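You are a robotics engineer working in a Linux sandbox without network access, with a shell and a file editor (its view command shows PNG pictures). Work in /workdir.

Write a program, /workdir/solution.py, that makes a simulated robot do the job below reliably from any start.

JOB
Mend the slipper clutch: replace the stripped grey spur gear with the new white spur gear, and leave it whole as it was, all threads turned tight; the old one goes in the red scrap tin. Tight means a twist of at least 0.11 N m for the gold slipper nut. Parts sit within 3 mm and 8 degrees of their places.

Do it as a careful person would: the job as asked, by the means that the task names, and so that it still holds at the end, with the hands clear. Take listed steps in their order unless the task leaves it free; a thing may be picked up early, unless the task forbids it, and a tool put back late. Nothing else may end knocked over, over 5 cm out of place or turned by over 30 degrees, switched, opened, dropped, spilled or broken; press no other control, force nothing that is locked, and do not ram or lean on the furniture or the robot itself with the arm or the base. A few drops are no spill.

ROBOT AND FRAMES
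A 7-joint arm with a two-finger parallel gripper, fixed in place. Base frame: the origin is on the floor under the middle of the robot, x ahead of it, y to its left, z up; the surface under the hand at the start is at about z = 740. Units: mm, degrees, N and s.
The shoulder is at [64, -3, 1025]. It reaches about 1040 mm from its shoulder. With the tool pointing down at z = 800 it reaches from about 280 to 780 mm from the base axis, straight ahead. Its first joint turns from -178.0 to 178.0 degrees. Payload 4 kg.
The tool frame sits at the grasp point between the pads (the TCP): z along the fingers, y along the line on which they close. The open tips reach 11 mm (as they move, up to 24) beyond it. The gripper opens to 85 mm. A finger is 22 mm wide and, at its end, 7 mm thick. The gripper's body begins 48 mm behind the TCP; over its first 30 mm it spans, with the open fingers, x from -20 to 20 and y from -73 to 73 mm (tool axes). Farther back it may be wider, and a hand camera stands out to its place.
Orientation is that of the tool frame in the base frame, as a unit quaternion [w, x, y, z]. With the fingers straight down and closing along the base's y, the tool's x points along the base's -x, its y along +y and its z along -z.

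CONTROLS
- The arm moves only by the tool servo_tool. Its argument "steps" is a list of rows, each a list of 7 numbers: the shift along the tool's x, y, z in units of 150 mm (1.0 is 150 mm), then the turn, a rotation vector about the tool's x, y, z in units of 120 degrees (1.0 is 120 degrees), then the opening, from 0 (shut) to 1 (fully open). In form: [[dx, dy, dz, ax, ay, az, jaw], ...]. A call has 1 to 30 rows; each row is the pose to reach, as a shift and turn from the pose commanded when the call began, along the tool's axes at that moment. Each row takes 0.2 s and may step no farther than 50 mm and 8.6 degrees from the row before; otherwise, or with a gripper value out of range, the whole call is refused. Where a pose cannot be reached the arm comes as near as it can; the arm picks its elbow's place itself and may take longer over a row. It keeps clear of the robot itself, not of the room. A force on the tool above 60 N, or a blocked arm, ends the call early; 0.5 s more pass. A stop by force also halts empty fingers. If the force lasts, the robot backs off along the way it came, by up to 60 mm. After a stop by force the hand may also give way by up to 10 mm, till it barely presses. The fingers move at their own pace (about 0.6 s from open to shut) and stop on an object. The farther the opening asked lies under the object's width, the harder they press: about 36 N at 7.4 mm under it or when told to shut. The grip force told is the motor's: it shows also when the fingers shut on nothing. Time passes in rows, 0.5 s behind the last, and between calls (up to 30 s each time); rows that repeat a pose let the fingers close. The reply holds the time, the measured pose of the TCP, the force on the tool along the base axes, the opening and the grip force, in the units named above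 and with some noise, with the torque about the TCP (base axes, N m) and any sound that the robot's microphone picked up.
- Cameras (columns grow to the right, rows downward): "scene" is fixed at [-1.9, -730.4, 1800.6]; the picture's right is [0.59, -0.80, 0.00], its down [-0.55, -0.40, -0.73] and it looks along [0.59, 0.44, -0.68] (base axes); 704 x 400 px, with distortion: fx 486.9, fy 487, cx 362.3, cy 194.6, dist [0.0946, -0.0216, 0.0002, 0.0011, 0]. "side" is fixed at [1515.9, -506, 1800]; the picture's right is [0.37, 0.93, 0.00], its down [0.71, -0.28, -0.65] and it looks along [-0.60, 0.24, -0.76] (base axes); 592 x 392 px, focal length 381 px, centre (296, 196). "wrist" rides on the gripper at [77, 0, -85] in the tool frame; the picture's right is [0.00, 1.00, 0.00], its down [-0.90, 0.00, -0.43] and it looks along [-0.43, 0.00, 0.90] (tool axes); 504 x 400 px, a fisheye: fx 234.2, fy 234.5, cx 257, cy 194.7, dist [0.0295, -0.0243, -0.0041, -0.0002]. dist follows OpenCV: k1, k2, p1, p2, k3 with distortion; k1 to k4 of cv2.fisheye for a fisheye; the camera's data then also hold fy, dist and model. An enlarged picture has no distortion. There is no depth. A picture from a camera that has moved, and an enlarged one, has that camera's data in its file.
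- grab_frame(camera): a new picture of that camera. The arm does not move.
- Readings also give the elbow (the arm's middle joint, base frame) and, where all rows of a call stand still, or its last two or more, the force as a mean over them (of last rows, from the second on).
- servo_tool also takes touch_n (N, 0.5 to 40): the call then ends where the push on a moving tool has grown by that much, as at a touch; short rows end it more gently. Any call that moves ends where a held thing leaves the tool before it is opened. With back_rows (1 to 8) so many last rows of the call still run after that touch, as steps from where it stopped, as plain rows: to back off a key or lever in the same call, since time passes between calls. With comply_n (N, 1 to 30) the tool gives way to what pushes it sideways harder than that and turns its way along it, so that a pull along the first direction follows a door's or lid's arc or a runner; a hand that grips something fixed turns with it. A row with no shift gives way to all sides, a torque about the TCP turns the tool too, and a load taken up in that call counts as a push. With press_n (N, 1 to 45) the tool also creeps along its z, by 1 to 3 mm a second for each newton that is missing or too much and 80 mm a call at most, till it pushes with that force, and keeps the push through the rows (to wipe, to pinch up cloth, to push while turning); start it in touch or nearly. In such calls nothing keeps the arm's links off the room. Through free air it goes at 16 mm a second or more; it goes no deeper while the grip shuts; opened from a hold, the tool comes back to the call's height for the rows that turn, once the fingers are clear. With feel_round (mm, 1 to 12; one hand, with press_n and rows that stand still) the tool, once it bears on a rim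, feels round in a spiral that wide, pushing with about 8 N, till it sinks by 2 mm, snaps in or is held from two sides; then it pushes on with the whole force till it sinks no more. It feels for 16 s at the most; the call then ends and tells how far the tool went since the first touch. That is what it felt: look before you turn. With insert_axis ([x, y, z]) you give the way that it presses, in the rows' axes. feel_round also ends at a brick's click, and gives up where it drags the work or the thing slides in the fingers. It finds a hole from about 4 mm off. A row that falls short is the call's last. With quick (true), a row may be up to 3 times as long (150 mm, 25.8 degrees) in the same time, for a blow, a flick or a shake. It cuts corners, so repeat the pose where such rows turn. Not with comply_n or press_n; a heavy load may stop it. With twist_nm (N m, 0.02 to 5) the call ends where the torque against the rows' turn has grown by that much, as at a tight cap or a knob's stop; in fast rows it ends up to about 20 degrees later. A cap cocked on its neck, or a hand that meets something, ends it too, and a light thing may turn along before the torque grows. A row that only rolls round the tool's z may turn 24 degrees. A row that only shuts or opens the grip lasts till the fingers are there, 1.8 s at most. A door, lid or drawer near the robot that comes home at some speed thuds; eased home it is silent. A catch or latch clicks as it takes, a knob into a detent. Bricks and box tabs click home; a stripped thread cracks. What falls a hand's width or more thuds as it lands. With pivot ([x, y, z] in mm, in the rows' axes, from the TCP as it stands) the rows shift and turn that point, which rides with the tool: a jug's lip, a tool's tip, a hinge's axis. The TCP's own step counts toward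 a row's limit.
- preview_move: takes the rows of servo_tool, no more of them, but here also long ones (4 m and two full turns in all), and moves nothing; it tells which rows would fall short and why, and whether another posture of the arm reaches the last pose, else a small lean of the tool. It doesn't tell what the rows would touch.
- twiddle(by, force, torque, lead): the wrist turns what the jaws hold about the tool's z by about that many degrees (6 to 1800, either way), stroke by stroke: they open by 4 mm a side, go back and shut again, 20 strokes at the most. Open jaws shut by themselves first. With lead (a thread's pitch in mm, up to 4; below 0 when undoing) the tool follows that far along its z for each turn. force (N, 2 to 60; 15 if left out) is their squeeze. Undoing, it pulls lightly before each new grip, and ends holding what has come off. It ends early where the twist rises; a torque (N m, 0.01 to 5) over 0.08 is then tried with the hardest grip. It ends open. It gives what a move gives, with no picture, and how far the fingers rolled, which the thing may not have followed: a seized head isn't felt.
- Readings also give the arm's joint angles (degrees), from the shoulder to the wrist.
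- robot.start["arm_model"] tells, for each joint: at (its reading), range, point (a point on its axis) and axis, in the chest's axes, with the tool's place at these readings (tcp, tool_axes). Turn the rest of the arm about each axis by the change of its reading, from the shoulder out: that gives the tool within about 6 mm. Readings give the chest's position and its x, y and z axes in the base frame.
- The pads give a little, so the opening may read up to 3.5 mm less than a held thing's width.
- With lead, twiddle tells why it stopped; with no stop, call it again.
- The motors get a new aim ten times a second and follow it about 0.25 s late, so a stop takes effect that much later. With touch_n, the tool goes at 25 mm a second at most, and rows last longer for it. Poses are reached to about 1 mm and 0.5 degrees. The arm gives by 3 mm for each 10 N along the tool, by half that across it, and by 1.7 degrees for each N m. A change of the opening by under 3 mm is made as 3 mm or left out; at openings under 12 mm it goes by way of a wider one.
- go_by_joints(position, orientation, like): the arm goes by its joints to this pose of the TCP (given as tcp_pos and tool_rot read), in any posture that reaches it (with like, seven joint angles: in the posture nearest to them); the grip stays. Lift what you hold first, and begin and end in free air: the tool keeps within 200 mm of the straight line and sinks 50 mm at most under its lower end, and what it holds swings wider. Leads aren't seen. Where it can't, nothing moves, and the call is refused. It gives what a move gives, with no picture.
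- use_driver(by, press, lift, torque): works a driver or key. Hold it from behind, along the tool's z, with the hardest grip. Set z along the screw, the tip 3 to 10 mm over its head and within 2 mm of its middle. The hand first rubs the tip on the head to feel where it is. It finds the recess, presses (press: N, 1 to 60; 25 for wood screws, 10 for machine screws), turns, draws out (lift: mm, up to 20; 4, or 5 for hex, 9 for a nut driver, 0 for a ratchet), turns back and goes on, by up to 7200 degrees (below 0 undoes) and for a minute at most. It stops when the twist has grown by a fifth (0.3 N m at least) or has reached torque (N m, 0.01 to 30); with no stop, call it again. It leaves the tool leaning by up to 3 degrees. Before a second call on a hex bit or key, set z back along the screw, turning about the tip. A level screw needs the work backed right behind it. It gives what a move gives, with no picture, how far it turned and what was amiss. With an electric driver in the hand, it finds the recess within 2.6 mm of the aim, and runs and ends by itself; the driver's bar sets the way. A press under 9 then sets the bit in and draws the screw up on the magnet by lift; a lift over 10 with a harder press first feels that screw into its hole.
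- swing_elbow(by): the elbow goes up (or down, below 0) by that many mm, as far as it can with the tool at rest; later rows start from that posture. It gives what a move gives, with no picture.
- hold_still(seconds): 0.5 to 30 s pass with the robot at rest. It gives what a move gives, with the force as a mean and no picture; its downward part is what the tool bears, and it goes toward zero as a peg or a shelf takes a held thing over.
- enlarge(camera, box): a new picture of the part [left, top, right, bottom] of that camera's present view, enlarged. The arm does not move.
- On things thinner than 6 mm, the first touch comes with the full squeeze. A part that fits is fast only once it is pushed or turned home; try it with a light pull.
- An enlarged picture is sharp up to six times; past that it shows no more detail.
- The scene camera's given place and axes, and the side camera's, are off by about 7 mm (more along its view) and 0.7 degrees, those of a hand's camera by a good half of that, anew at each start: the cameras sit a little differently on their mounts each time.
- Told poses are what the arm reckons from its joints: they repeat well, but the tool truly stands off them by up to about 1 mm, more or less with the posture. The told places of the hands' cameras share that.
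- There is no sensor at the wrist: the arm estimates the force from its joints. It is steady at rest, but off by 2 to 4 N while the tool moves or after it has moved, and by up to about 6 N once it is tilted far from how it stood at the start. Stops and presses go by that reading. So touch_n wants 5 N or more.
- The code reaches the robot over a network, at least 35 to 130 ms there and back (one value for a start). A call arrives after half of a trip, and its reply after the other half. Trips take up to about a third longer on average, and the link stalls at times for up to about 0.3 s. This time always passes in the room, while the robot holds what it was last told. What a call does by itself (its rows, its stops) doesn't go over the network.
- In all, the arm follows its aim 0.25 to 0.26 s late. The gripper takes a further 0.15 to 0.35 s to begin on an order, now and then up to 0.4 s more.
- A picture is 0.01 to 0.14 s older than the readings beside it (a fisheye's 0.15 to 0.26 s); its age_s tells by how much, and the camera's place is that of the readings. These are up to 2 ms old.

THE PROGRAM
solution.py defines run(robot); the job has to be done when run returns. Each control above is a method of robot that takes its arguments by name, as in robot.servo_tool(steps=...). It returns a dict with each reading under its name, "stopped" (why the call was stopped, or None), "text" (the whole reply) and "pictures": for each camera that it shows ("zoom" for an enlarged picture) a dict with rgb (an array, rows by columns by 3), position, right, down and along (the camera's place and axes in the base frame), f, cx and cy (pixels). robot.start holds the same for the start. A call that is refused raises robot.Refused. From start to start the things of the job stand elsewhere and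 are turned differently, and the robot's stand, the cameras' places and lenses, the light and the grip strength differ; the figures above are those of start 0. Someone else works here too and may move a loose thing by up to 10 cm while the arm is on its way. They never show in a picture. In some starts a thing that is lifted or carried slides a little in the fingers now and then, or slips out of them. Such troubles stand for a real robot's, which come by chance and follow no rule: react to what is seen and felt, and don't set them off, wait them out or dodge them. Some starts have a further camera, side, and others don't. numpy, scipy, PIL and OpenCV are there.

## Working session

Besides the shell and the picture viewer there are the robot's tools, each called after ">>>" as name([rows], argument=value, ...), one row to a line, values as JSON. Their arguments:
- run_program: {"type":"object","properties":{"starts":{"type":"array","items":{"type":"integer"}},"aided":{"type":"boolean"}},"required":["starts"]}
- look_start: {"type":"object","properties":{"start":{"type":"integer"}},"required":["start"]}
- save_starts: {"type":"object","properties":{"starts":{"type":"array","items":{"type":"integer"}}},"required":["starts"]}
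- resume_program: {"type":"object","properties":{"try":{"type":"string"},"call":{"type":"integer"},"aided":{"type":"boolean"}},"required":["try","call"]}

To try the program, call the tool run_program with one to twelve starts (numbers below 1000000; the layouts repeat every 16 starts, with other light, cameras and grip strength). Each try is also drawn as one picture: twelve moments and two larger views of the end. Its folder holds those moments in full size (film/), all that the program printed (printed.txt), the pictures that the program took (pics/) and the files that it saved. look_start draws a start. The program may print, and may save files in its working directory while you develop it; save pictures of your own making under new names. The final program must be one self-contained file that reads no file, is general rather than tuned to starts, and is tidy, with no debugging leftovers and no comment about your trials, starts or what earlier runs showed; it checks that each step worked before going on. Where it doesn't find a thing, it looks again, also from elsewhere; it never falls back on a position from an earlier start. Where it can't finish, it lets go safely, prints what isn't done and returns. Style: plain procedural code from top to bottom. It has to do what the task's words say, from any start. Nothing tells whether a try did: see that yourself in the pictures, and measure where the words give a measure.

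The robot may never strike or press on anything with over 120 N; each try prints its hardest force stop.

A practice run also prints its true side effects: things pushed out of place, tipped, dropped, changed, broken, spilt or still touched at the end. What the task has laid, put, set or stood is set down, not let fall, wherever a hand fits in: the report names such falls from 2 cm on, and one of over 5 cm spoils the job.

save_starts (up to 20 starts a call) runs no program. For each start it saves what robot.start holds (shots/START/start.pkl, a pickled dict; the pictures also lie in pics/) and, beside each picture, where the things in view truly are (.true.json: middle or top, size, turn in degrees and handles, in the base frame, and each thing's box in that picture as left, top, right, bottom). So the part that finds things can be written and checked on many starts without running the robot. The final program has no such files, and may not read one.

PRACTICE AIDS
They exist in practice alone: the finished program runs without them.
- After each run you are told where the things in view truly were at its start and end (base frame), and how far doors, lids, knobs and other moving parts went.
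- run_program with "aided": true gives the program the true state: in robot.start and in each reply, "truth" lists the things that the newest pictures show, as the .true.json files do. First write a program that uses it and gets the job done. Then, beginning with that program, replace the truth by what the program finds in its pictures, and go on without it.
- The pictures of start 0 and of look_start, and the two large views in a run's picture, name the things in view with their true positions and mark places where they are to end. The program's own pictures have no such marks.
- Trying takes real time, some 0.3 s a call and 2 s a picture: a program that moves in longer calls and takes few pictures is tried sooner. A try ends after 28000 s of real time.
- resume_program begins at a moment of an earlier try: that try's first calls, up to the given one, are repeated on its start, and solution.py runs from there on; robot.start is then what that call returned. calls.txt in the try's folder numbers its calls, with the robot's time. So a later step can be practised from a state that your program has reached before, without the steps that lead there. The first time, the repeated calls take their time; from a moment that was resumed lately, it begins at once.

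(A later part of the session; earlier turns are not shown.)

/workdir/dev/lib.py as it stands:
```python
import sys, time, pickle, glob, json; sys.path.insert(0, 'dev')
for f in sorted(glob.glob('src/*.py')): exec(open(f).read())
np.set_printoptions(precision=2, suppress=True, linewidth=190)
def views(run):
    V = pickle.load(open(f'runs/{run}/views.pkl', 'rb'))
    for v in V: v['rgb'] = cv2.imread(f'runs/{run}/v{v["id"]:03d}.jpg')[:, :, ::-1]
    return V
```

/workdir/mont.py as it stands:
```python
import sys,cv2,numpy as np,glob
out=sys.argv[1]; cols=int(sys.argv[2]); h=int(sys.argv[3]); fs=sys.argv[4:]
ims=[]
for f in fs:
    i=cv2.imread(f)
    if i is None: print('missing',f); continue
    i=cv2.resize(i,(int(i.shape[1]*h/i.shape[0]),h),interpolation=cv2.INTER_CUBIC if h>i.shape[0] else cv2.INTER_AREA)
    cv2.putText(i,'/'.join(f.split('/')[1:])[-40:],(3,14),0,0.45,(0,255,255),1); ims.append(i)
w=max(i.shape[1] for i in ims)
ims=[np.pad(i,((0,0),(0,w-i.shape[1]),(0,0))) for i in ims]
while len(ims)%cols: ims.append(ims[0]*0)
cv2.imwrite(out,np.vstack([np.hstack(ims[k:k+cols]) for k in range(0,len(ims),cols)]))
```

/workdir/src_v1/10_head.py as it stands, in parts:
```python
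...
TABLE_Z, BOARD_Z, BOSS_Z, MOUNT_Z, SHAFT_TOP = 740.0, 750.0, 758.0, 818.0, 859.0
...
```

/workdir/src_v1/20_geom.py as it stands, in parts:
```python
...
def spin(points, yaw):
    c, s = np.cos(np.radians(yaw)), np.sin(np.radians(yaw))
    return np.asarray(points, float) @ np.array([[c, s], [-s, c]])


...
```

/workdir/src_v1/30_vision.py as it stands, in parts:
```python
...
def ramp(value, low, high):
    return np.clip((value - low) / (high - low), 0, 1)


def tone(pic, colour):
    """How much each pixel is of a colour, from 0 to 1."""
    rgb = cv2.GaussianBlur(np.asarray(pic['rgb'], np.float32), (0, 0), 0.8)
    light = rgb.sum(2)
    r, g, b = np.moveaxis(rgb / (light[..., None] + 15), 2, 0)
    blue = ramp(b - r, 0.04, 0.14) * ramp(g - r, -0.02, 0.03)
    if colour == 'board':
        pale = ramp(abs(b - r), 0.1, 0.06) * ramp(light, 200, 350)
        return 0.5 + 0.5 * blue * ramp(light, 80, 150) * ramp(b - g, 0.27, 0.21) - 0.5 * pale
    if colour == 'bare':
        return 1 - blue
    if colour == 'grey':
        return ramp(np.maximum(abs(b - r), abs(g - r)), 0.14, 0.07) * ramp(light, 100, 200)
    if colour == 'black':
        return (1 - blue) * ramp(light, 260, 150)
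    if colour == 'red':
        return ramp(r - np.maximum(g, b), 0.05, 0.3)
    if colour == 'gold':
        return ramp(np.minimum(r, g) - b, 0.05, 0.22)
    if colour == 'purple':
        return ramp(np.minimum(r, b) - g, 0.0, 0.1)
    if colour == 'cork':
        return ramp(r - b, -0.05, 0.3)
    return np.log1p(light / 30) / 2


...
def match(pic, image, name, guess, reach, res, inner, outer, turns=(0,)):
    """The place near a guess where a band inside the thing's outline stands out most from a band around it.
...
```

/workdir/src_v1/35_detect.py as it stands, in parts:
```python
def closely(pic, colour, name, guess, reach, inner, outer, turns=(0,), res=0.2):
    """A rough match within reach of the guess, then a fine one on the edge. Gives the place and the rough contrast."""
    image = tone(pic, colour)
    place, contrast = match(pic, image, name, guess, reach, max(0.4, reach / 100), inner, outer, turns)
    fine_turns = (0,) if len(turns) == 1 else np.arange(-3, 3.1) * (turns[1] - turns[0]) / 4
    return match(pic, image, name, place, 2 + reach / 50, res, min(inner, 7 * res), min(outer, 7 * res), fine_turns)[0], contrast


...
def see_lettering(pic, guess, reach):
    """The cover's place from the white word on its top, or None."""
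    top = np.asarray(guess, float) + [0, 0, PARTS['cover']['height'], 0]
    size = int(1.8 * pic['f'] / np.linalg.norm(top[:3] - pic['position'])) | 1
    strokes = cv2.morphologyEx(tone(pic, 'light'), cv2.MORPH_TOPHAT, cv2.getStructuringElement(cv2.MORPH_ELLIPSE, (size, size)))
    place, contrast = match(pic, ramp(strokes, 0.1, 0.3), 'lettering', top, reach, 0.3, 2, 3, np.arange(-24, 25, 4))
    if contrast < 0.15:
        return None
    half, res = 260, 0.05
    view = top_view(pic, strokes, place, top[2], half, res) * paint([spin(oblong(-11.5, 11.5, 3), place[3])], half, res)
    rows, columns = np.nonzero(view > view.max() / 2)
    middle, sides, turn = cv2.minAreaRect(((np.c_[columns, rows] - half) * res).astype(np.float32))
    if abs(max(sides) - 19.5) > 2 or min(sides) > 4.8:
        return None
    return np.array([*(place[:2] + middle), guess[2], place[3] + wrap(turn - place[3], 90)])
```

```bash
cd /workdir && tail -32 runs/021_start101/log.txt | cut -c1-220 | sed -E 's/ +/ /g' | grep -v closely; echo; awk '/=== TEST/{f=1} f' runs/021_start106/log.txt | grep -v 'closely\|over_gearbox\|see gear\|in_hand nut\|twiddle by' | sed -E 's/ +/ /g; s/stopped in row ([0-9]+): the force on the tool changed.*line/TOUCH\1/' | cut -c1-260 | awk '/park nut/{exit} {print}' | grep -v ' \. .* 90[45]\.[0-9]*\]'
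```

```text
 49.7 PIC 17 tcp [ 445.3 -276.7 914.3] yaw -89.8 {}
 49.7 see gearbox <pic 17> [ 445.27 -276.7 818. -90.03] 25 -> [ 445.84 -276.98 818. -90.1 ] 
 49.7 <- over_gearbox True 
 49.7 seated cover
 49.7 PIC 18 tcp [ 445.3 -276.7 914.3] yaw -89.8 {}
 49.7 see cover <pic 18> [ 445.84 -276.98 818. -90.1 ] 10 -> None 
 49.7 <- seated False 
 49.7 grip cover [ 445.84 -276.98 818. -90.1 ]
 51.6 . [ 445.6 -277. 905.5] yaw -89.8 F [-1.1, 0.8, 1.1] gap 48.8 q7 -37.8 
 53.8 . [ 445.8 -277. 867.8] yaw -89.8 F [-0.2, 0.1, 0.4] gap 48.8 q7 -36.2 
 54.9 . [ 445.8 -276.8 869. ] yaw -89.8 F [0.5, 0.3, 0.8] gap 0.0 q7 -36.3 
 56.3 . [ 445.7 -276.8 869. ] yaw -89.8 F [0.4, 0.2, 0.9] gap 48.8 q7 -36.3 
 56.3 <- grip False 
 56.3 over_gearbox 915.00
 57.2 . [ 446.2 -276.8 915.4] yaw -89.8 F [0.3, 1.1, -0.3] gap 48.8 q7 -38.4 
 58.3 . [ 445.7 -276.9 915.2] yaw -89.8 F [0.3, 1.1, 0.6] gap 48.8 q7 -38.3 
 58.3 PIC 19 tcp [ 445.7 -276.9 915.2] yaw -89.8 {}
 58.3 see gearbox <pic 19> [ 445.84 -276.98 818. -90.1 ] 25 -> [ 445.87 -276.92 818. -89.97] 
 58.3 <- over_gearbox True 
 58.3 seated cover
 58.3 PIC 20 tcp [ 445.7 -276.9 915.2] yaw -89.8 {}
 58.3 see cover <pic 20> [ 445.87 -276.92 818. -89.97] 10 -> None 
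 58.3 <- seated False 
 58.3 grip cover [ 445.87 -276.92 818. -89.97]
 59.4 . [ 445.9 -277.3 905.3] yaw -89.8 F [0.4, 0.5, 1.3] gap 48.8 q7 -37.9 
 61.6 . [ 445.7 -277.1 868.5] yaw -89.8 F [-0.1, 0.3, 0.4] gap 48.8 q7 -36.3 
 62.7 . [ 445.5 -277. 868.2] yaw -90.4 F [0.0, -0.3, 0.9] gap 0.0 q7 -36.7 
 64.1 . [ 445.5 -277. 868.3] yaw -90.4 F [0.1, -0.2, 0.9] gap 48.8 q7 -36.7 
 64.1 <- grip False 
 65.2 . [ 445.9 -276.7 935.8] yaw -90.3 F [-0.8, 0.9, -0.2] gap 48.8 q7 -39.6 

 289.2 === TEST (0, 0) 0
 291.2 PIC 22 tcp [738.4 -56.2 904.8] yaw -45.2 {'nut': (738.0, -56.0, 886.0, 120.0, 1)}
 291.2 PIC 23 tcp [738.4 -56.2 904.8] yaw -45.2 {'nut': (738.0, -56.0, 885.0, 120.0, 1)}
 291.2 see nut <pic 23> [737.78 -55.4 879.3 -45.18] 8 -> [737.42 -55.6 879.3 -45.18] 
 291.2 <- in_hand True held [ -1.11 -0.28 -25.5 0. ] 
 296.7 . [738.3 -55.6 891.7] yaw 131.7 F [-0.5, 0.9, 1.2] gap 16.4 q7 126.0 
 300.5 . [738.3 -55.9 880.9] yaw 131.7 F [-0.9, 0.5, 1.5] gap 16.4 q7 125.7 TOUCH14, as far along as the tool got"}
 300.5 feel 0.39999999999997726 off [ 0.22 -0.43 -3.6 ]
 308.9 . [738.1 -56.4 880.1] yaw -168.5 F [-0.7, -1.4, 5.2] gap 16.4 q7 -158.8 
 308.9 off [-0.56 -0.1 ] 880.1
 311.3 . [738.2 -56. 880.2] yaw -168.4 F [1.8, -1.4, -0.6] gap 16.4 q7 -158.8 TOUCH9, as far along as the tool got"}
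 311.3 pull free False 0.10000000000002274
 312.4 . [738.2 -56. 880.2] yaw -168.4 F [1.7, -1.4, -0.7] gap 16.4 q7 -158.8 
 313.2 . [738.2 -56. 880.2] yaw -168.4 F [1.6, -1.4, -0.6] gap 16.4 q7 -158.8 
 314.3 . [738.1 -56. 880.2] yaw -168.4 F [1.5, -1.3, -0.6] gap 16.4 q7 -158.8 
 314.3 PIC 24 tcp [738.1 -56. 880.2] yaw -168.4 {'plate': (739.0, -55.0, 837.0, -45.0, 0), 'spring': (739.0, -55.0, 846.0, -45.0, 0), 'nut': (739.0, -55.0, 861.0, -3.0, 0), 'old': (739.0, -55.0, 831.0, -45.0, 0), 'box': (739.0, -55.0, 804.0, -45.0, 0)}
 326.4 . [738.5 -54.8 885.6] yaw 141.8 F [-1.3, 1.4, 0.5] gap 16.4 q7 137.4 it has come off its thread and is still held {'fingers rolled': -310.0, 'strokes': 2}
 326.4 <- twiddle it has come off its thread and is still held 
 326.4 it has come off its thread and is still held
 327.1 . [738.5 -54.8 885.6] yaw 141.8 F [-1.3, 1.4, 0.5] gap 16.4 q7 137.4 
 329.9 === TEST (0, 0) 4
 336.2 PIC 25 tcp [738.7 -56.1 904.5] yaw -45.5 {'nut': (739.0, -55.0, 885.0, 119.0, 0), 'cover': (625.0, 8.0, 775.0, 135.0, 0)}
 336.2 PIC 26 tcp [738.7 -56.1 904.5] yaw -45.5 {}
 336.2 see nut <pic 26> [738.7 -56.1 879. -45.54] 8 -> [737.99 -55.52 879. -45.54] 
 336.2 <- in_hand True held [ -0.91 -0.1 -25.5 0. ] 
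 342.0 . [738.2 -56.3 891.2] yaw 133.0 F [-1.1, 1.3, 0.5] gap 16.4 q7 125.5 
 345.1 . [738.2 -55.2 880.8] yaw 133.5 F [-1.3, -0.1, 1.2] gap 16.4 q7 125.4 TOUCH13, as far along as the tool got"}
 345.1 feel 0.2999999999999545 off [-0.29 0.58 -3.7 ]
 351.6 . [737.8 -55.2 880.6] yaw 133.1 F [0.4, 1.0, 0.3] gap 16.4 q7 124.3 stopped in row 2: it sank and bears again, or is held from two sides; the commanded pose is now the measured one {'the tool went since the first touch': [-0.4, 0.0, -0.2], 'stopped in r
 351.6 time: 351.6 off [-0.69 0.58 -3.9 ]
 359.9 . [737.7 -55.8 879.6] yaw -166.8 F [-1.9, 0.0, 3.5] gap 16.4 q7 -157.9 
 359.9 off [-0.79 -0.02] 879.6
 362.1 . [738. -55.9 879.6] yaw -166.9 F [-0.8, 0.0, -1.8] gap 16.4 q7 -158.1 TOUCH8, as far along as the tool got"}
 362.1 pull free False 0.0
 363.2 . [738. -55.9 879.6] yaw -166.8 F [-0.3, 0.1, -0.3] gap 16.4 q7 -158.1 
 363.9 . [738.1 -55.8 879.6] yaw -166.8 F [-0.5, 0.8, 0.4] gap 16.4 q7 -158.3 
 365.0 . [738.2 -55.8 879.6] yaw -166.8 F [-0.5, 0.8, 1.0] gap 16.4 q7 -158.3 
 365.0 PIC 27 tcp [738.2 -55.8 879.6] yaw -166.8 {'nut': (739.0, -55.0, 861.0, -1.0, 0)}
 377.1 . [737.7 -55.5 884.6] yaw 143.0 F [-0.9, -0.1, 0.3] gap 16.4 q7 137.9 it has come off its thread and is still held {'fingers rolled': -310.0, 'strokes': 2}
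 377.1 <- twiddle it has come off its thread and is still held 
 377.1 it has come off its thread and is still held
 377.9 . [737.7 -55.5 884.4] yaw 143.0 F [-0.9, 0.0, 0.3] gap 16.4 q7 137.9 
 381.0 . [737.4 -55.3 904. ] yaw -169.7 F [-1.4, 0.8, 0.9] gap 16.4 q7 175.4 
 381.0 === TEST (2, 0) 4
 387.6 PIC 28 tcp [738.8 -56. 904.5] yaw -45.3 {'nut': (739.0, -55.0, 886.0, 120.0, 0)}
 387.6 PIC 29 tcp [738.8 -56. 904.5] yaw -45.3 {}
 387.6 see nut <pic 29> [738.8 -56. 879. -45.28] 8 -> [737.46 -54.8 879. -45.28] 
 387.6 <- in_hand True held [ -1.8 -0.11 -25.5 0. ] 
 394.3 . [740. -55.2 891.3] yaw 163.7 F [-1.1, 1.5, 0.3] gap 16.4 q7 147.8 
 397.7 . [740. -55.7 882.6] yaw 164.1 F [-0.8, 1.6, 1.8] gap 16.4 q7 147.8 TOUCH14, as far along as the tool got"}
 399.4 . [740.1 -55.6 882.6] yaw 164.6 F [-0.9, 0.7, 1.7] gap 16.4 q7 148.9 TOUCH5, as far along as the tool got"}
 399.4 feel 2.1000000000000227 off [-0.13 0.08 -1.9 ]
 408.4 . [737.6 -55.7 879.7] yaw 164.8 F [1.3, 1.5, 1.6] gap 16.4 q7 146.5 stopped in row 2: it sank and bears again, or is held from two sides; the commanded pose is now the measured one {'the tool went since the first touch': [-2.4, -0.1, -2.7], 'stopped in 
 408.4 time: 408.4 off [-2.63 -0.02 -4.8 ]
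 416.8 . [737.8 -56. 878.5] yaw -135.1 F [-2.4, 1.5, 5.0] gap 16.4 q7 -149.1 
 416.8 off [-0.43 -0.32] 878.5
 419.1 . [738.1 -56. 878.6] yaw -135.2 F [-2.7, 0.1, -2.2] gap 16.4 q7 -147.9 TOUCH8, as far along as the tool got"}
 419.1 pull free False 0.10000000000002274
 420.1 . [738.1 -55.9 878.6] yaw -135.2 F [-2.0, 0.0, 0.2] gap 16.4 q7 -147.8 
 420.9 . [738.1 -55.9 878.6] yaw -135.2 F [-1.9, -0.1, 0.5] gap 16.4 q7 -147.9 
 422.0 . [738.1 -55.9 878.6] yaw -135.2 F [-1.6, -0.1, 0.8] gap 16.4 q7 -147.9 
 422.0 PIC 30 tcp [738.1 -55.9 878.6] yaw -135.2 {'plate': (738.0, -55.0, 837.0, -45.0, 0), 'spring': (738.0, -55.0, 846.0, -45.0, 0), 'nut': (738.0, -55.0, 861.0, 30.0, 0), 'old': (738.0, -55.0, 831.0, -45.0, 0), 'box': (738.0, -55.0, 804.0, -45.0, 0)}
 433.9 . [738.3 -55.4 884.1] yaw 164.9 F [-1.6, 0.3, -0.2] gap 16.4 q7 150.9 it has come off its thread and is still held {'fingers rolled': -300.0, 'strokes': 2}
 433.9 <- twiddle it has come off its thread and is still held 
 433.9 it has come off its thread and is still held
 434.7 . [738.2 -55.4 884. ] yaw 164.9 F [-1.7, 0.3, -0.2] gap 16.4 q7 150.9 
 436.6 . [737.2 -54.3 893. ] yaw -168.4 F [-0.7, 0.5, -0.9] gap 16.4 q7 175.3 {'out of reach, approached as far as the arm can': 'row 4 (row 4: joint 7 at its end (1 is at the shoulder); short by 1.0 mm and 3.0 degrees)'}
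 436.6 === TEST (0, 2.5) 4
 437.4 . [737.2 -54.4 893.1] yaw -167.8 F [0.0, 1.2, 0.1] gap 16.4 q7 175.7 {'out of reach, approached as far as the arm can': 'row 1 (row 1: joint 7 at its end (1 is at the shoulder); short by 2.0 mm and 6.0 degrees)'}
 442.2 . [736.5 -53.6 893.7] yaw -44.9 F [-2.7, 1.7, 0.4] gap 16.4 q7 -62.0 
 444.0 PIC 31 tcp [737. -55.7 905.2] yaw -44.8 {'nut': (737.0, -55.0, 888.0, 121.0, 1)}
 444.0 PIC 32 tcp [737. -55.7 905.2] yaw -44.8 {}
 444.0 see nut <pic 32> [737. -55.7 879.7 -44.77] 8 -> [735.7 -54.13 879.7 -44.77] 
 444.0 <- in_hand True held [ -2.03 0.2 -25.5 0. ] 
 450.5 . [737.8 -53.2 890.8] yaw 165.2 F [-1.3, 0.6, 0.6] gap 16.4 q7 148.6 
 453.9 . [738.2 -53.4 881.7] yaw 165.6 F [-1.4, 1.4, 4.2] gap 16.4 q7 148.5 
 454.7 . [738.3 -53.4 881.7] yaw 165.6 F [-1.3, 1.4, 4.2] gap 16.4 q7 148.5 
 454.7 feel 1.2000000000000455 off [ 0.05 -0.12 -2.8 ]
 461.8 . [738.1 -55.2 879. ] yaw 165.5 F [-3.9, 1.0, 0.9] gap 16.4 q7 148.5 stopped in row 2: it sank and bears again, or is held from two sides; the commanded pose is now the measured one {'the tool went since the first touch': [-0.4, -2.2, -2.6], 'stopped in
 461.8 time: 461.8 off [-0.15 -1.92 -5.5 ]
 470.2 . [738.4 -55.6 878.5] yaw -134.5 F [-4.5, -0.1, 4.8] gap 16.4 q7 -147.8 
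 470.2 off [0.15 0.18] 878.5
 472.3 . [738.7 -53.2 878.3] yaw -134.4 F [-3.6, 3.2, -5.3] gap 16.4 q7 -147.7 TOUCH8, as far along as the tool got"}
 472.3 pull free False -0.20000000000004547
 473.4 . [738.7 -53.2 878.3] yaw -134.4 F [-3.6, 3.2, -5.2] gap 16.4 q7 -147.7 
 474.2 . [738.7 -53.2 878.3] yaw -134.4 F [-3.6, 3.2, -5.2] gap 16.4 q7 -147.7 
 475.2 . [738.7 -53.2 878.4] yaw -134.4 F [-3.5, 3.2, -5.1] gap 16.4 q7 -147.7 
 475.2 PIC 33 tcp [738.7 -53.2 878.4] yaw -134.4 {'plate': (739.0, -52.0, 837.0, -47.0, 0), 'spring': (739.0, -52.0, 846.0, -47.0, 0), 'nut': (739.0, -52.0, 861.0, 31.0, 0), 'old': (739.0, -52.0, 831.0, -47.0, 0), 'box': (739.0, -52.0, 804.0, -47.0, 0)}
 487.3 . [740.2 -56.3 886. ] yaw 165.4 F [-1.0, 0.5, -0.4] gap 16.4 q7 152.2 it has come off its thread and is still held {'fingers rolled': -300.0, 'strokes': 2}
 487.3 <- twiddle it has come off its thread and is still held 
 487.3 it has come off its thread and is still held
 488.1 . [740.2 -56.3 885.9] yaw 165.4 F [-1.0, 0.4, -0.4] gap 16.4 q7 152.2 
 489.9 . [739.7 -56.3 894.1] yaw -169.9 F [-1.1, 1.8, 1.0] gap 16.4 q7 175.0 {'out of reach, approached as far as the arm can': 'row 4 (row 4: joint 7 at its end (1 is at the shoulder); short by 2.0 mm and 5.0 degrees)'}
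 489.9 === TEST (-3, 0) 4
 490.9 . [739.5 -55.5 894.6] yaw -169.0 F [-0.6, 1.0, 0.2] gap 16.4 q7 175.3 {'out of reach, approached as far as the arm can': 'row 1 (row 1: joint 7 at its end (1 is at the shoulder); short by 2.0 mm and 6.0 degrees)'}
 495.6 . [739.5 -56.2 894.6] yaw -44.7 F [-1.2, 0.4, -0.2] gap 16.4 q7 -60.6 
 497.5 PIC 34 tcp [737.6 -56.5 904.9] yaw -44.7 {'nut': (738.0, -56.0, 887.0, 120.0, 0), 'box': (739.0, -53.0, 804.0, -47.0, 0)}
 497.5 PIC 35 tcp [737.6 -56.5 904.9] yaw -44.7 {'nut': (737.0, -56.0, 887.0, 120.0, 0)}
 497.5 see nut <pic 35> [737.6 -56.5 879.4 -44.67] 8 -> [735.79 -54.8 879.4 -44.67] 
 497.5 <- in_hand True held [ -2.48 -0.06 -25.5 0. ] 
 504.0 . [736.1 -53.4 891.2] yaw 164.5 F [-2.0, 1.0, 1.2] gap 16.4 q7 147.7 
 507.4 . [736.2 -53.4 881.4] yaw 164.5 F [-2.5, 0.7, 4.8] gap 16.4 q7 146.9 
 507.4 feel 0.8999999999999773 off [ 0.38 -0.34 -3.1 ]
 515.7 . [738.3 -53. 878.7] yaw 164.8 F [1.0, 1.5, 1.5] gap 16.4 q7 146.2 stopped in row 2: it sank and bears again, or is held from two sides; the commanded pose is now the measured one {'the tool went since the first touch': [2.1, 0.3, -2.7], 'stopped in row
 515.7 time: 515.7 off [ 2.48 0.06 -5.8 ]
 524.1 . [738.4 -53.4 877.7] yaw -135.3 F [-2.1, 1.4, 4.5] gap 16.4 q7 -149.5 
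 524.1 off [-0.42 -0.34] 877.7
 526.2 . [738.7 -53.3 877.7] yaw -135.4 F [-3.0, 0.7, -3.2] gap 16.4 q7 -148.2 TOUCH8, as far along as the tool got"}
 526.2 pull free False 0.0
 527.3 . [738.6 -53.3 877.7] yaw -135.4 F [-2.6, 0.8, -0.9] gap 16.4 q7 -148.2 
 528.1 . [738.6 -53.3 877.7] yaw -135.4 F [-2.3, 0.7, -0.5] gap 16.4 q7 -148.2 
 529.1 . [738.6 -53.3 877.7] yaw -135.4 F [-2.3, 0.7, -0.3] gap 16.4 q7 -148.2 
 529.1 PIC 36 tcp [738.6 -53.3 877.7] yaw -135.4 {'plate': (739.0, -53.0, 837.0, -47.0, 0), 'spring': (739.0, -53.0, 846.0, -47.0, 0), 'nut': (739.0, -53.0, 861.0, 30.0, 0), 'old': (739.0, -53.0, 831.0, -47.0, 0)}
 541.1 . [738.7 -53.1 883. ] yaw 164.9 F [-1.1, 1.5, -1.2] gap 16.4 q7 150.7 it has come off its thread and is still held {'fingers rolled': -300.0, 'strokes': 2}
 541.1 <- twiddle it has come off its thread and is still held 
 541.1 it has come off its thread and is still held
 541.8 . [738.6 -53.1 882.8] yaw 164.9 F [-1.1, 1.5, -1.3] gap 16.4 q7 150.7 
 543.7 . [738.3 -52.5 892.3] yaw -168.3 F [-0.6, 0.4, 0.3] gap 16.4 q7 175.4 {'out of reach, approached as far as the arm can': 'row 4 (row 4: joint 7 at its end (1 is at the shoulder); short by 1.0 mm and 3.0 degrees)'}
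 543.7 === TEST (0, -2.5) 0
 544.6 . [737.2 -52.4 892.9] yaw -167.9 F [-2.2, 1.2, -0.4] gap 16.4 q7 175.4 {'out of reach, approached as far as the arm can': 'row 1 (row 1: joint 7 at its end (1 is at the shoulder); short by 3.0 mm and 6.0 degrees)'}
 549.5 . [737.3 -52.2 892.5] yaw -46.7 F [-2.0, 0.4, 0.5] gap 16.4 q7 -63.6 
 551.4 PIC 37 tcp [738.5 -52.9 905.2] yaw -46.5 {'nut': (738.0, -52.0, 888.0, 119.0, 1)}
 551.4 PIC 38 tcp [738.5 -52.9 905.2] yaw -46.5 {}
 551.4 see nut <pic 38> [738.5 -52.9 879.7 -46.52] 8 -> [736.43 -50.4 879.7 -46.52] 
 551.4 <- in_hand True held [ -3.24 0.22 -25.5 0. ] 
 558.0 . [738.9 -55.8 890.8] yaw 165.2 F [-0.7, 1.3, 0.6] gap 16.4 q7 149.4 
 561.8 . [739. -55.6 880.6] yaw 165.6 F [-2.1, 1.7, 1.8] gap 16.4 q7 149.2 TOUCH14, as far along as the tool got"}
 561.8 feel 0.10000000000002274 off [ 0.25 -0.23 -3.9 ]
 570.3 . [739.2 -55.6 880.6] yaw -134.6 F [-2.8, 0.6, 6.4] gap 16.4 q7 -147.7 
 570.3 off [ 0.45 -2.73] 880.6
 572.9 . [739. -55.9 891.2] yaw -134.5 F [-0.3, 1.1, -0.4] gap 16.4 q7 -146.5 
 572.9 pull free True 10.600000000000023
 574.0 . [739. -55.9 890.9] yaw -134.5 F [-0.3, 1.1, -0.4] gap 16.4 q7 -146.5 
 575.3 . [739.6 -55.6 901.5] yaw -134.5 F [-0.7, 1.3, 0.0] gap 16.4 q7 -145.6 
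 575.3 === TEST (1.2, 0) 0
 576.1 . [739.4 -55.5 905. ] yaw -134.5 F [-1.0, 1.5, 0.5] gap 16.4 q7 -145.4 
 580.1 PIC 39 tcp [738.2 -52.9 904.4] yaw -46.7 {'nut': (738.0, -52.0, 888.0, 119.0, 0)}
 580.1 PIC 40 tcp [738.2 -52.9 904.4] yaw -46.7 {}
 580.1 see nut <pic 40> [738.2 -52.9 878.9 -46.67] 8 -> [735.78 -50.75 878.9 -46.67] 
 580.1 <- in_hand True held [ -3.22 -0.29 -25.5 0. ] 
 586.8 . [740.1 -53.1 891.4] yaw 162.4 F [-2.7, 1.1, 0.1] gap 16.4 q7 147.6 
 590.1 . [739.1 -53.1 877.9] yaw 162.4 F [-3.8, 2.1, 0.4] gap 16.4 q7 146.8 
 590.1 feel -2.6000000000000227 off [-0.94 0.17 -6.6 ]
 598.5 . [738.9 -53.2 877.1] yaw -137.5 F [-5.5, 1.7, 5.3] gap 16.4 q7 -145.7 
 598.5 off [0.06 0.07] 877.1
 600.6 . [739. -53.1 877.1] yaw -137.4 F [-3.4, 0.5, -4.0] gap 16.4 q7 -145.6 TOUCH8, as far along as the tool got"}
 600.6 pull free False 0.0
 601.7 . [739. -53.1 877.1] yaw -137.4 F [-3.4, 0.5, -4.1] gap 16.4 q7 -145.6 
 602.5 . [739.5 -52.5 877.3] yaw -137.8 F [-4.9, 2.2, -4.0] gap 16.4 q7 -145.7 
 603.6 . [739.4 -52.7 877.2] yaw -137.9 F [-4.9, 1.7, -3.8] gap 16.4 q7 -145.6 
 603.6 PIC 41 tcp [739.4 -52.7 877.2] yaw -137.9 {'plate': (739.0, -52.0, 838.0, -47.0, 0), 'spring': (739.0, -52.0, 847.0, -47.0, 0), 'nut': (740.0, -52.0, 861.0, 27.0, 0), 'cover': (626.0, 8.0, 775.0, 135.0, 0), 'old': (739.0, -52.0, 831.0, -47.0, 0), 'box':
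 631.5 . [740.1 -53.4 883. ] yaw 162.1 F [-2.0, 0.8, 0.5] gap 16.4 q7 152.4 it has come off its thread and is still held {'fingers rolled': -480.0, 'strokes': 3}
 631.5 <- twiddle it has come off its thread and is still held 
 631.5 it has come off its thread and is still held
 632.3 . [740. -53.3 882.8] yaw 162.1 F [-2.1, 0.8, 0.5] gap 16.4 q7 152.4 
 634.8 . [739.7 -53.8 893. ] yaw -169.4 F [-1.6, 0.7, 0.5] gap 16.4 q7 175.3 {'out of reach, approached as far as the arm can': 'row 5 (row 5: joint 7 at its end (1 is at the shoulder); short by 3.0 mm and 9.0 degrees)'}
 634.8 === TEST (0, 0) 4
 635.6 . [739.5 -53.7 892.7] yaw -168.7 F [-0.5, 0.9, 0.4] gap 16.4 q7 175.6 {'out of reach, approached as far as the arm can': 'row 1 (row 1: joint 7 at its end (1 is at the shoulder); short by 3.0 mm and 8.0 degrees)'}
 640.6 . [739.2 -53.7 893.1] yaw -46.7 F [-1.9, 2.8, -0.1] gap 16.4 q7 -62.2 
 642.5 PIC 42 tcp [738.4 -52.6 905.5] yaw -46.7 {'plate': (740.0, -52.0, 837.0, -47.0, 0), 'spring': (740.0, -52.0, 846.0, -47.0, 0), 'nut': (739.0, -52.0, 890.0, -61.0, 0), 'old': (740.0, -52.0, 831.0, -47.0, 0), 'box': (740.0, -52.0, 804.0, -47.0, 0), 'tin':
 642.5 PIC 43 tcp [738.4 -52.6 905.5] yaw -46.7 {}
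 642.5 see nut <pic 43> [738.4 -52.6 880. -46.67] 8 -> [736.09 -50.45 880. -46.67] 
 642.5 <- in_hand True held [ -3.14 -0.2 -25.5 0. ] 
 649.1 . [739.3 -53.3 891.2] yaw 164.7 F [-1.6, 1.3, 1.4] gap 16.4 q7 149.1 
 652.5 . [739.9 -52.9 878.9] yaw 164.7 F [-1.4, 0.7, 0.1] gap 16.4 q7 148.3 
 652.5 feel -1.6000000000000227 off [ 0.53 0.21 -5.6 ]
 658.1 . [739.4 -52.8 877.4] yaw 164.8 F [1.3, 1.3, 0.7] gap 16.4 q7 146.7 stopped in row 2: it sank and bears again, or is held from two sides; the commanded pose is now the measured one {'the tool went since the first touch': [-0.3, -0.2, -0.3], 'stopped in 
 658.1 time: 658.1 off [ 0.03 0.31 -7.1 ]
 666.5 . [739.3 -52.7 876.4] yaw -135.2 F [-1.3, 0.9, 5.3] gap 16.4 q7 -149.3 
 666.5 off [-0.07 0.41] 876.4
 668.8 . [739.4 -52.7 876.4] yaw -135.3 F [-1.0, 1.1, -0.5] gap 16.4 q7 -148.7 TOUCH8, as far along as the tool got"}
 668.8 pull free False 0.0
 669.8 . [739.4 -52.7 876.4] yaw -135.3 F [-1.0, 0.9, 0.3] gap 16.4 q7 -148.7 
 670.6 . [739.5 -52.8 876.4] yaw -135.3 F [1.7, 1.9, -0.8] gap 16.4 q7 -147.9 
 671.7 . [739.5 -52.8 876.4] yaw -135.3 F [2.1, 1.9, -0.7] gap 16.4 q7 -147.9 
 671.7 PIC 44 tcp [739.5 -52.8 876.4] yaw -135.3 {'nut': (740.0, -52.0, 861.0, -150.0, 0)}
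 683.6 . [739.2 -52.8 882.3] yaw 165.1 F [-2.4, 0.7, -0.2] gap 16.4 q7 151.5 it has come off its thread and is still held {'fingers rolled': -300.0, 'strokes': 2}
 683.6 <- twiddle it has come off its thread and is still held 
 683.6 it has come off its thread and is still held
 684.4 . [739.2 -52.8 882.1] yaw 165.1 F [-2.5, 0.7, -0.1] gap 16.4 q7 151.5 
 686.5 . [738.9 -52.9 891.6] yaw -169.0 F [-1.1, 1.4, 0.1] gap 16.4 q7 175.3 {'out of reach, approached as far as the arm can': 'row 4 (row 4: joint 7 at its end (1 is at the shoulder); short by 2.0 mm and 4.0 degrees)'}
```

```bash
cd /workdir && awk '/park nut/{f=1} f' runs/021_start106/log.txt | grep PIC | cut -c1-60; awk '/fetch cover/{f=1} f' runs/021_start106/log.txt | grep -v 'closely\|over_gearbox\|see gear' | sed -E 's/ +/ /g; s/stopped in row ([0-9]+): the force on the tool changed.*/TOUCH\1/' | cut -c1-200 | tail -32; grep -o "stopped in row 2: it sank.*" runs/021_start106/log.txt | head -1
```

```text
 695.3     PIC 45 tcp [ 679.8 -116.8  905. ] yaw -135.0 {'pl
 704.6   PIC 46 tcp [ 678.4 -118.8  820.7] yaw -135.5 {'nut'
 711.1   PIC 47 tcp [739.4 -54.  904.7] yaw -46.7 {}
 712.6 PIC 48 tcp [739.4 -54.  904.8] yaw -46.7 {}
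 715.3     PIC 49 tcp [739.1 -53.  904.6] yaw -46.7 {}
 721.8     PIC 50 tcp [738.6 -52.9 904.5] yaw -46.7 {'spring
 723.8   PIC 51 tcp [738.7 -52.8 904.7] yaw -46.7 {}
 725.3 PIC 52 tcp [738.7 -52.8 904.7] yaw -46.7 {}
 738.7 PIC 53 tcp [ 595.2 -117.5  811.7] yaw -135.3 {'spring
 741.2 PIC 54 tcp [ 594.7 -117.2  904.5] yaw -135.3 {}
 747.3 PIC 55 tcp [665.   24.  999.2] yaw -44.8 {}
 748.5 PIC 56 tcp [665.   24.  999.1] yaw -44.8 {}
 756.3   PIC 57 tcp [629.2   2.7 860.4] yaw 135.2 {}
 762.6     PIC 58 tcp [629.8   2.4 815.5] yaw 134.7 {'cover'
 769.8   PIC 59 tcp [739.  -52.6 923.1] yaw -47.0 {'cover': 
 769.8   PIC 60 tcp [739.  -52.6 923.1] yaw -47.0 {}
 783.8   PIC 61 tcp [738.8 -53.2 914.8] yaw -46.9 {'cover': 
 783.8   PIC 62 tcp [738.8 -53.2 914.8] yaw -46.9 {}
 794.1 PIC 63 tcp [740.9 -54.9 898.6] yaw -46.8 {'cover': (7
 802.4 PIC 64 tcp [740.9 -55.2 894.1] yaw -46.7 {'cover': (7
 769.8 see cover <pic 60> [739.56 -52.76 873.3 -46.86] 8 -> [738.66 -52.67 873.3 -47.07] 
 769.8 <- in_hand True held [ -0.18 -0.29 -49.8 -0.04] 
 771.4 . [739.1 -53. 907.3] yaw -47.0 F [-1.5, 0.9, 0.9] gap 34.0 q7 -30.4 
 773.4 . [739.1 -52.8 879.3] yaw -46.6 F [-1.6, 0.7, -0.2] gap 35.2 q7 -28.2 
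 777.2 . [738.9 -52.6 869.3] yaw -46.6 F [-1.8, 0.4, 2.4] gap 35.2 q7 -27.8 TOUCH15
 778.8 . [739.6 -53. 869.3] yaw -46.6 F [-2.2, 0.8, 7.1] gap 35.2 q7 -27.8 
 778.8 feel 1.5
 780.4 . [739.5 -52.9 869.4] yaw -46.6 F [-1.5, 0.6, 1.8] gap 48.8 q7 -27.8 
 782.0 . [738.9 -53.3 915.1] yaw -46.9 F [-2.3, 0.0, 0.6] gap 48.8 q7 -30.3 
 782.8 . [738.8 -53.2 914.8] yaw -46.9 F [-2.4, 0.1, 0.7] gap 48.8 q7 -30.3 
 783.8 . [738.8 -53.2 914.8] yaw -46.9 F [-2.4, 0.1, 0.8] gap 48.8 q7 -30.3 
 783.8 PIC 61 tcp [738.8 -53.2 914.8] yaw -46.9 {'cover': (744.0, -57.0, 844.0, -47.0, 0)}
 783.8 seated cover
 783.8 PIC 62 tcp [738.8 -53.2 914.8] yaw -46.9 {}
 783.8 see cover <pic 62> [738.8 -53.16 818. -46.6 ] 10 -> [738.65 -52.09 818. -46.36] 
 783.8 <- seated True 
 785.8 . [738.8 -53.2 914.8] yaw -46.9 F [-2.3, 0.1, 0.8] gap 0.0 q7 -30.3 
 786.9 . [740.2 -55. 897.7] yaw -46.9 F [-1.6, 1.5, 0.1] gap 0.0 q7 -29.5 
 789.3 . [740.9 -55.4 893.3] yaw -46.9 F [-1.9, 0.8, 4.0] gap 0.0 q7 -29.3 
 789.3 feel 0.7999999999999545
 791.9 . [741.7 -55.1 892.2] yaw -46.8 F [-3.9, 0.8, 19.7] gap 0.0 q7 -28.9 
 793.0 . [740.9 -55. 899. ] yaw -46.8 F [-1.0, 1.7, 0.0] gap 0.0 q7 -30.5 
 794.1 . [740.9 -54.9 898.6] yaw -46.8 F [-1.1, 1.8, 0.0] gap 0.0 q7 -30.5 
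 794.1 PIC 63 tcp [740.9 -54.9 898.6] yaw -46.8 {'cover': (744.0, -57.0, 844.0, -46.0, 0), 'tin': (661.0, 112.0, 759.0, 73.0, 0)}
 795.0 . [741.1 -54.7 899.1] yaw -46.8 F [-1.1, 1.6, -0.5] gap 0.0 q7 -29.9 
 797.5 . [740.7 -55.2 893.5] yaw -46.8 F [-1.4, 1.1, 1.3] gap 0.0 q7 -29.6 TOUCH9
 797.5 feel 1.0
 800.1 . [740.5 -55.1 891.7] yaw -46.7 F [-7.9, 2.5, 27.3] gap 0.0 q7 -29.0 {'heard': 'snap'}
 801.3 . [740.6 -55.3 893.5] yaw -46.7 F [-1.3, 1.7, 0.3] gap 0.0 q7 -30.4 
 802.4 . [740.9 -55.2 894.1] yaw -46.7 F [-1.4, 1.8, 0.3] gap 0.0 q7 -30.5 
 802.4 PIC 64 tcp [740.9 -55.2 894.1] yaw -46.7 {'cover': (744.0, -57.0, 843.0, -46.0, 0), 'box': (740.0, -52.0, 804.0, -47.0, 0)}
 803.5 . [740.8 -55.6 935.7] yaw -47.1 F [-1.5, 0.8, -0.1] gap 0.0 q7 -32.6 
stopped in row 2: it sank and bears again, or is held from two sides; the commanded pose is now the measured one {'the tool went since the first touch': [-0.4, 0.0, -0.2], 'stopped in row 2': 'it sank and bears again, or is held from two sides; the commanded pose is now the measured one'}
```

```bash
cd /workdir && python mont.py m.png 4 380 runs/021_start106/v0{48,52,50,53,54,55,56,46}.jpg
```

```text
(no output)
```

View /workdir/m.png

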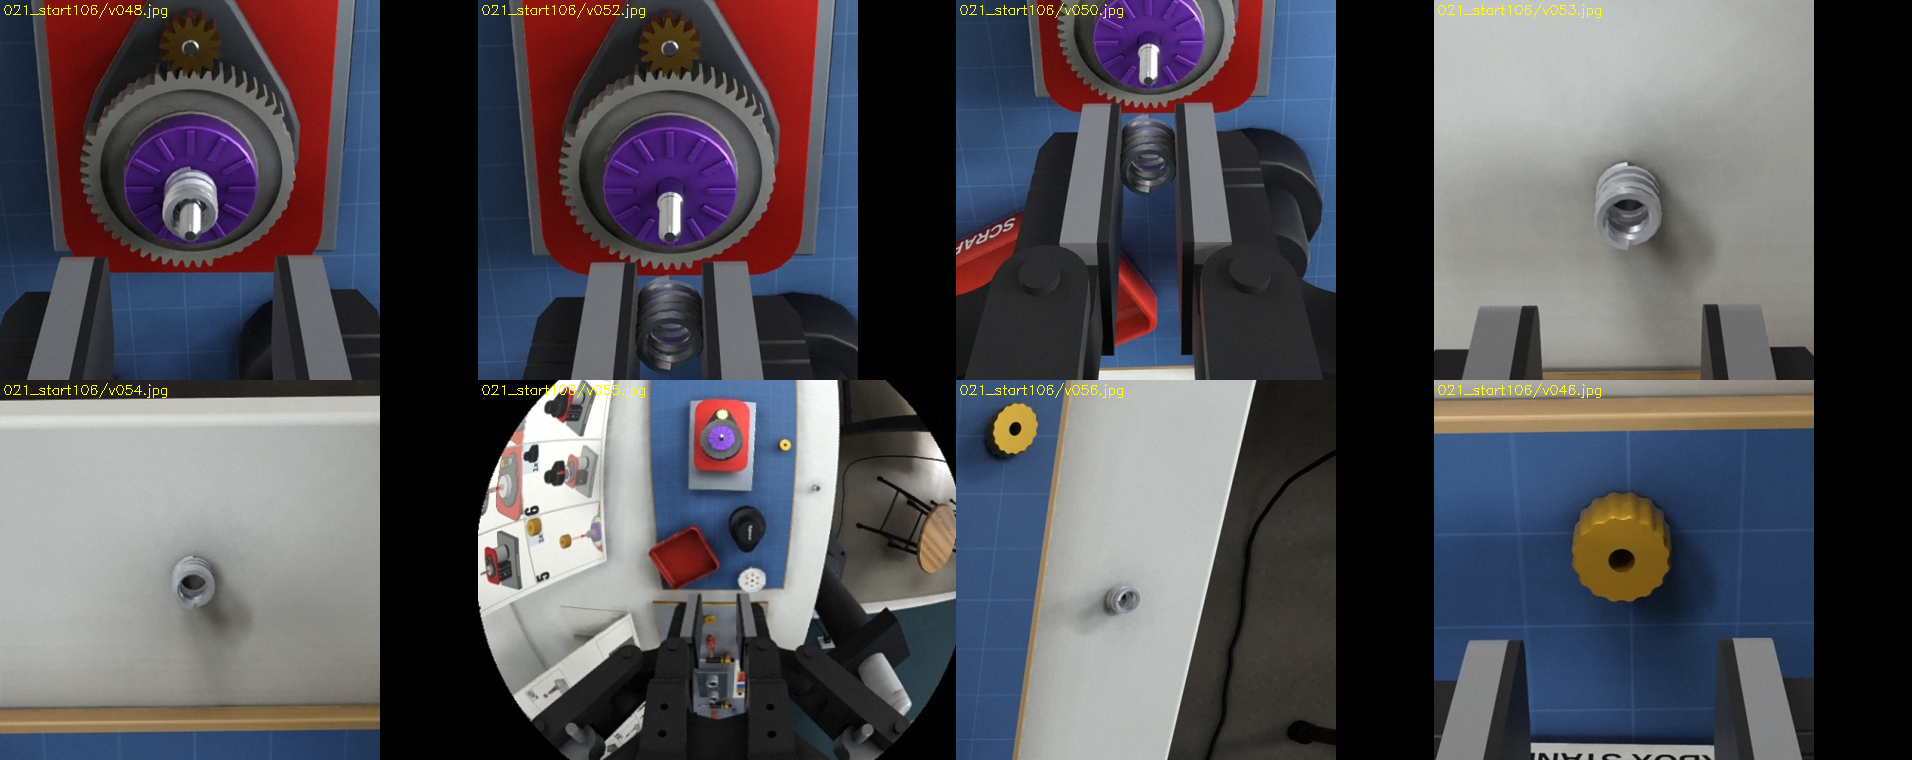

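```bash
cd /workdir && python - <<'EOF'
s = open('src/30_vision.py').read()
s = s.replace("""    if colour == 'grey':""", """    if colour == 'steel':
        kernel = disc(pic, 3.0, pic['position'][2] - BOARD_Z)
        coils = cv2.erode(cv2.morphologyEx(np.log1p(light / 30), cv2.MORPH_GRADIENT, kernel), kernel)
        return (1 - blue) * ramp(coils, 0.06, 0.16) * ramp(np.maximum(r - b, np.minimum(r, b) - g), 0.1, 0.05)
    if colour == 'grey':""")
s = s.replace('''def tone(''', '''def disc(pic, width, distance):
    """A round kernel as wide as a thing of that width looks from that distance."""
    size = max(3, int(width * pic['f'] / distance) | 1)
    return cv2.getStructuringElement(cv2.MORPH_ELLIPSE, (size, size))


def tone(''')
open('src/30_vision.py','w').write(s)
s = open('src/35_detect.py').read()
a = s.index("    size = int(1.8"); b = s.index("    place, contrast = match(pic, ramp(strokes")
s = s[:a] + "    strokes = cv2.morphologyEx(tone(pic, 'light'), cv2.MORPH_TOPHAT, disc(pic, 1.8, np.linalg.norm(top[:3] - pic['position'])))\n" + s[b:]
open('src/35_detect.py','w').write(s)
EOF
cat > dev/t_spring.py <<'EOF'
exec(open('dev/lib.py').read())
import re
ims=[]
for d in sorted(glob.glob('runs/020_*')):
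    run=d[5:]; V=views(run)
    ids=[(int(m[1]), np.array(m[2].split(),float)) for l in open(d+'/log.txt') for m in [re.search(r'see spring <pic (\d+)> \[([^\]]*)\]', l)] if m]
    for i,g in ids[:1]:
        v=V[i]; a,ca=closely(v,'bare','spring',g,15,14,3); b,cb=closely(v,'steel','spring',g,15,14,3)
        print(run[-3:],i,spin(b[:2]-a[:2],-g[3]),round(ca,2),round(cb,2))
        ims.append(np.vstack([cv2.resize(v['rgb'][:,:,::-1],(200,200)), cv2.resize(cv2.cvtColor((tone(v,'steel')*255).astype(np.uint8),8),(200,200))]))
V=views('021_start106')
for i in (53,54,55,56):
    v=V[i]; g=np.array([594,-117,740,-135.]); b,cb=closely(v,'steel','spring',g,15,14,3); print(i,b,cb)
    ims.append(np.vstack([cv2.resize(v['rgb'][:,:,::-1],(200,200)), cv2.resize(cv2.cvtColor((tone(v,'steel')*255).astype(np.uint8),8),(200,200))]))
for i in (48,52):
    v=V[i]; g=np.array([739,-53,840,-47.]); print(i, match(v,1-tone(v,'purple'),'spring',g,3,0.2,2,2))
ims=ims+[ims[0]*0]*(-len(ims)%8)
cv2.imwrite('m.png',np.vstack([np.hstack(ims[i:i+8]) for i in range(0,len(ims),8)]))
EOF
python dev/t_spring.py
```

```text
100 28 [-0.  0.] 0.67 0.67
101 28 [-0.  0.] 0.64 0.64
102 28 [ 0. -0.] 0.7 0.7
103 28 [0. 0.] 0.76 0.76
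104 28 [0. 0.] 0.69 0.69
105 28 [0. 0.] 0.7 0.7
106 28 [0.   0.01] 0.71 0.71
107 28 [ 0. -0.] 0.79 0.79
108 28 [0.01 0.01] 0.84 0.83
109 28 [ 0. -0.] 0.8 0.8
110 28 [ 0. -0.] 0.69 0.69
111 28 [0. 0.] 0.77 0.77
53 [ 591.75 -119.72  740.   -135.  ] 0.4204356074333191
54 [ 592.28 -118.4   740.   -135.  ] 0.5896502733230591
55 [ 595.17 -117.18  740.   -135.  ] 0.5496535301208496
56 [ 594.44 -116.91  740.   -135.  ] 0.7194957733154297
48 (array([739.52, -53.48, 840.  , -47.  ]), 0.6753450632095337)
52 (array([742.2 , -52.01, 840.  , -47.  ]), 0.1588134467601776)
```

View /workdir/m.png

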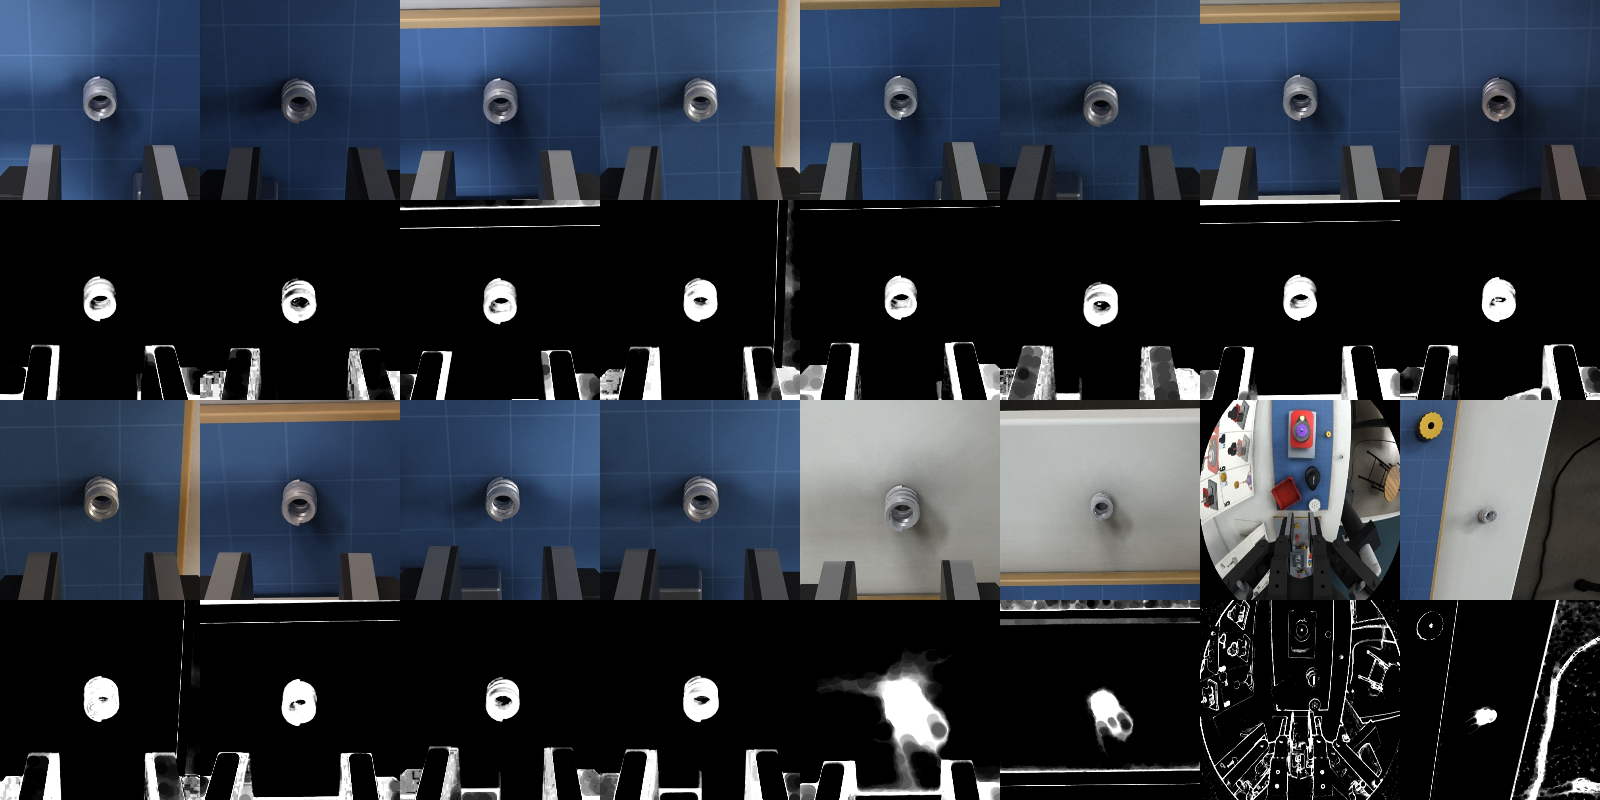

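```bash
cd /workdir && python - <<'EOF'
s = open('src/30_vision.py').read()
a = s.index("        kernel = disc(pic, 3.0"); b = s.index("    if colour == 'grey':")
s = s[:a] + """        kernel, shade = disc(pic, 4.0, pic['position'][2] - BOARD_Z), np.log1p(light / 30)
        coils = cv2.morphologyEx(shade, cv2.MORPH_CLOSE, kernel) - cv2.morphologyEx(shade, cv2.MORPH_OPEN, kernel)
        coils = cv2.morphologyEx(coils, cv2.MORPH_CLOSE, kernel)
        return ramp(b - r, 0.17, 0.07) * ramp(coils, 0.04, 0.12) * ramp(np.maximum(r - b, np.minimum(r, b) - g), 0.1, 0.05)
""" + s[b:]
open('src/30_vision.py','w').write(s)
EOF
python dev/t_spring.py
```

```text
100 28 [-0.97  0.07] 0.67 0.75
101 28 [-0.34 -0.11] 0.64 0.71
102 28 [-0.97  0.07] 0.7 0.77
103 28 [-0.28 -0.04] 0.76 0.81
104 28 [0.02 0.03] 0.69 0.76
105 28 [-0.21 -0.03] 0.7 0.77
106 28 [-1.03  0.19] 0.71 0.77
107 28 [-0.1   0.04] 0.79 0.82
108 28 [-0.05  0.  ] 0.84 0.85
109 28 [-0.03  0.03] 0.8 0.83
110 28 [-0.15 -0.02] 0.69 0.76
111 28 [-0.16 -0.01] 0.77 0.82
53 [ 592.52 -120.02  740.   -135.  ] 0.5508248805999756
54 [ 592.24 -116.68  740.   -135.  ] 0.6912088394165039
55 [ 593.47 -116.21  740.   -135.  ] 0.3067135214805603
56 [ 593.61 -116.45  740.   -135.  ] 0.7738906145095825
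48 (array([739.52, -53.48, 840.  , -47.  ]), 0.6753450632095337)
52 (array([742.2 , -52.01, 840.  , -47.  ]), 0.1588134467601776)
```

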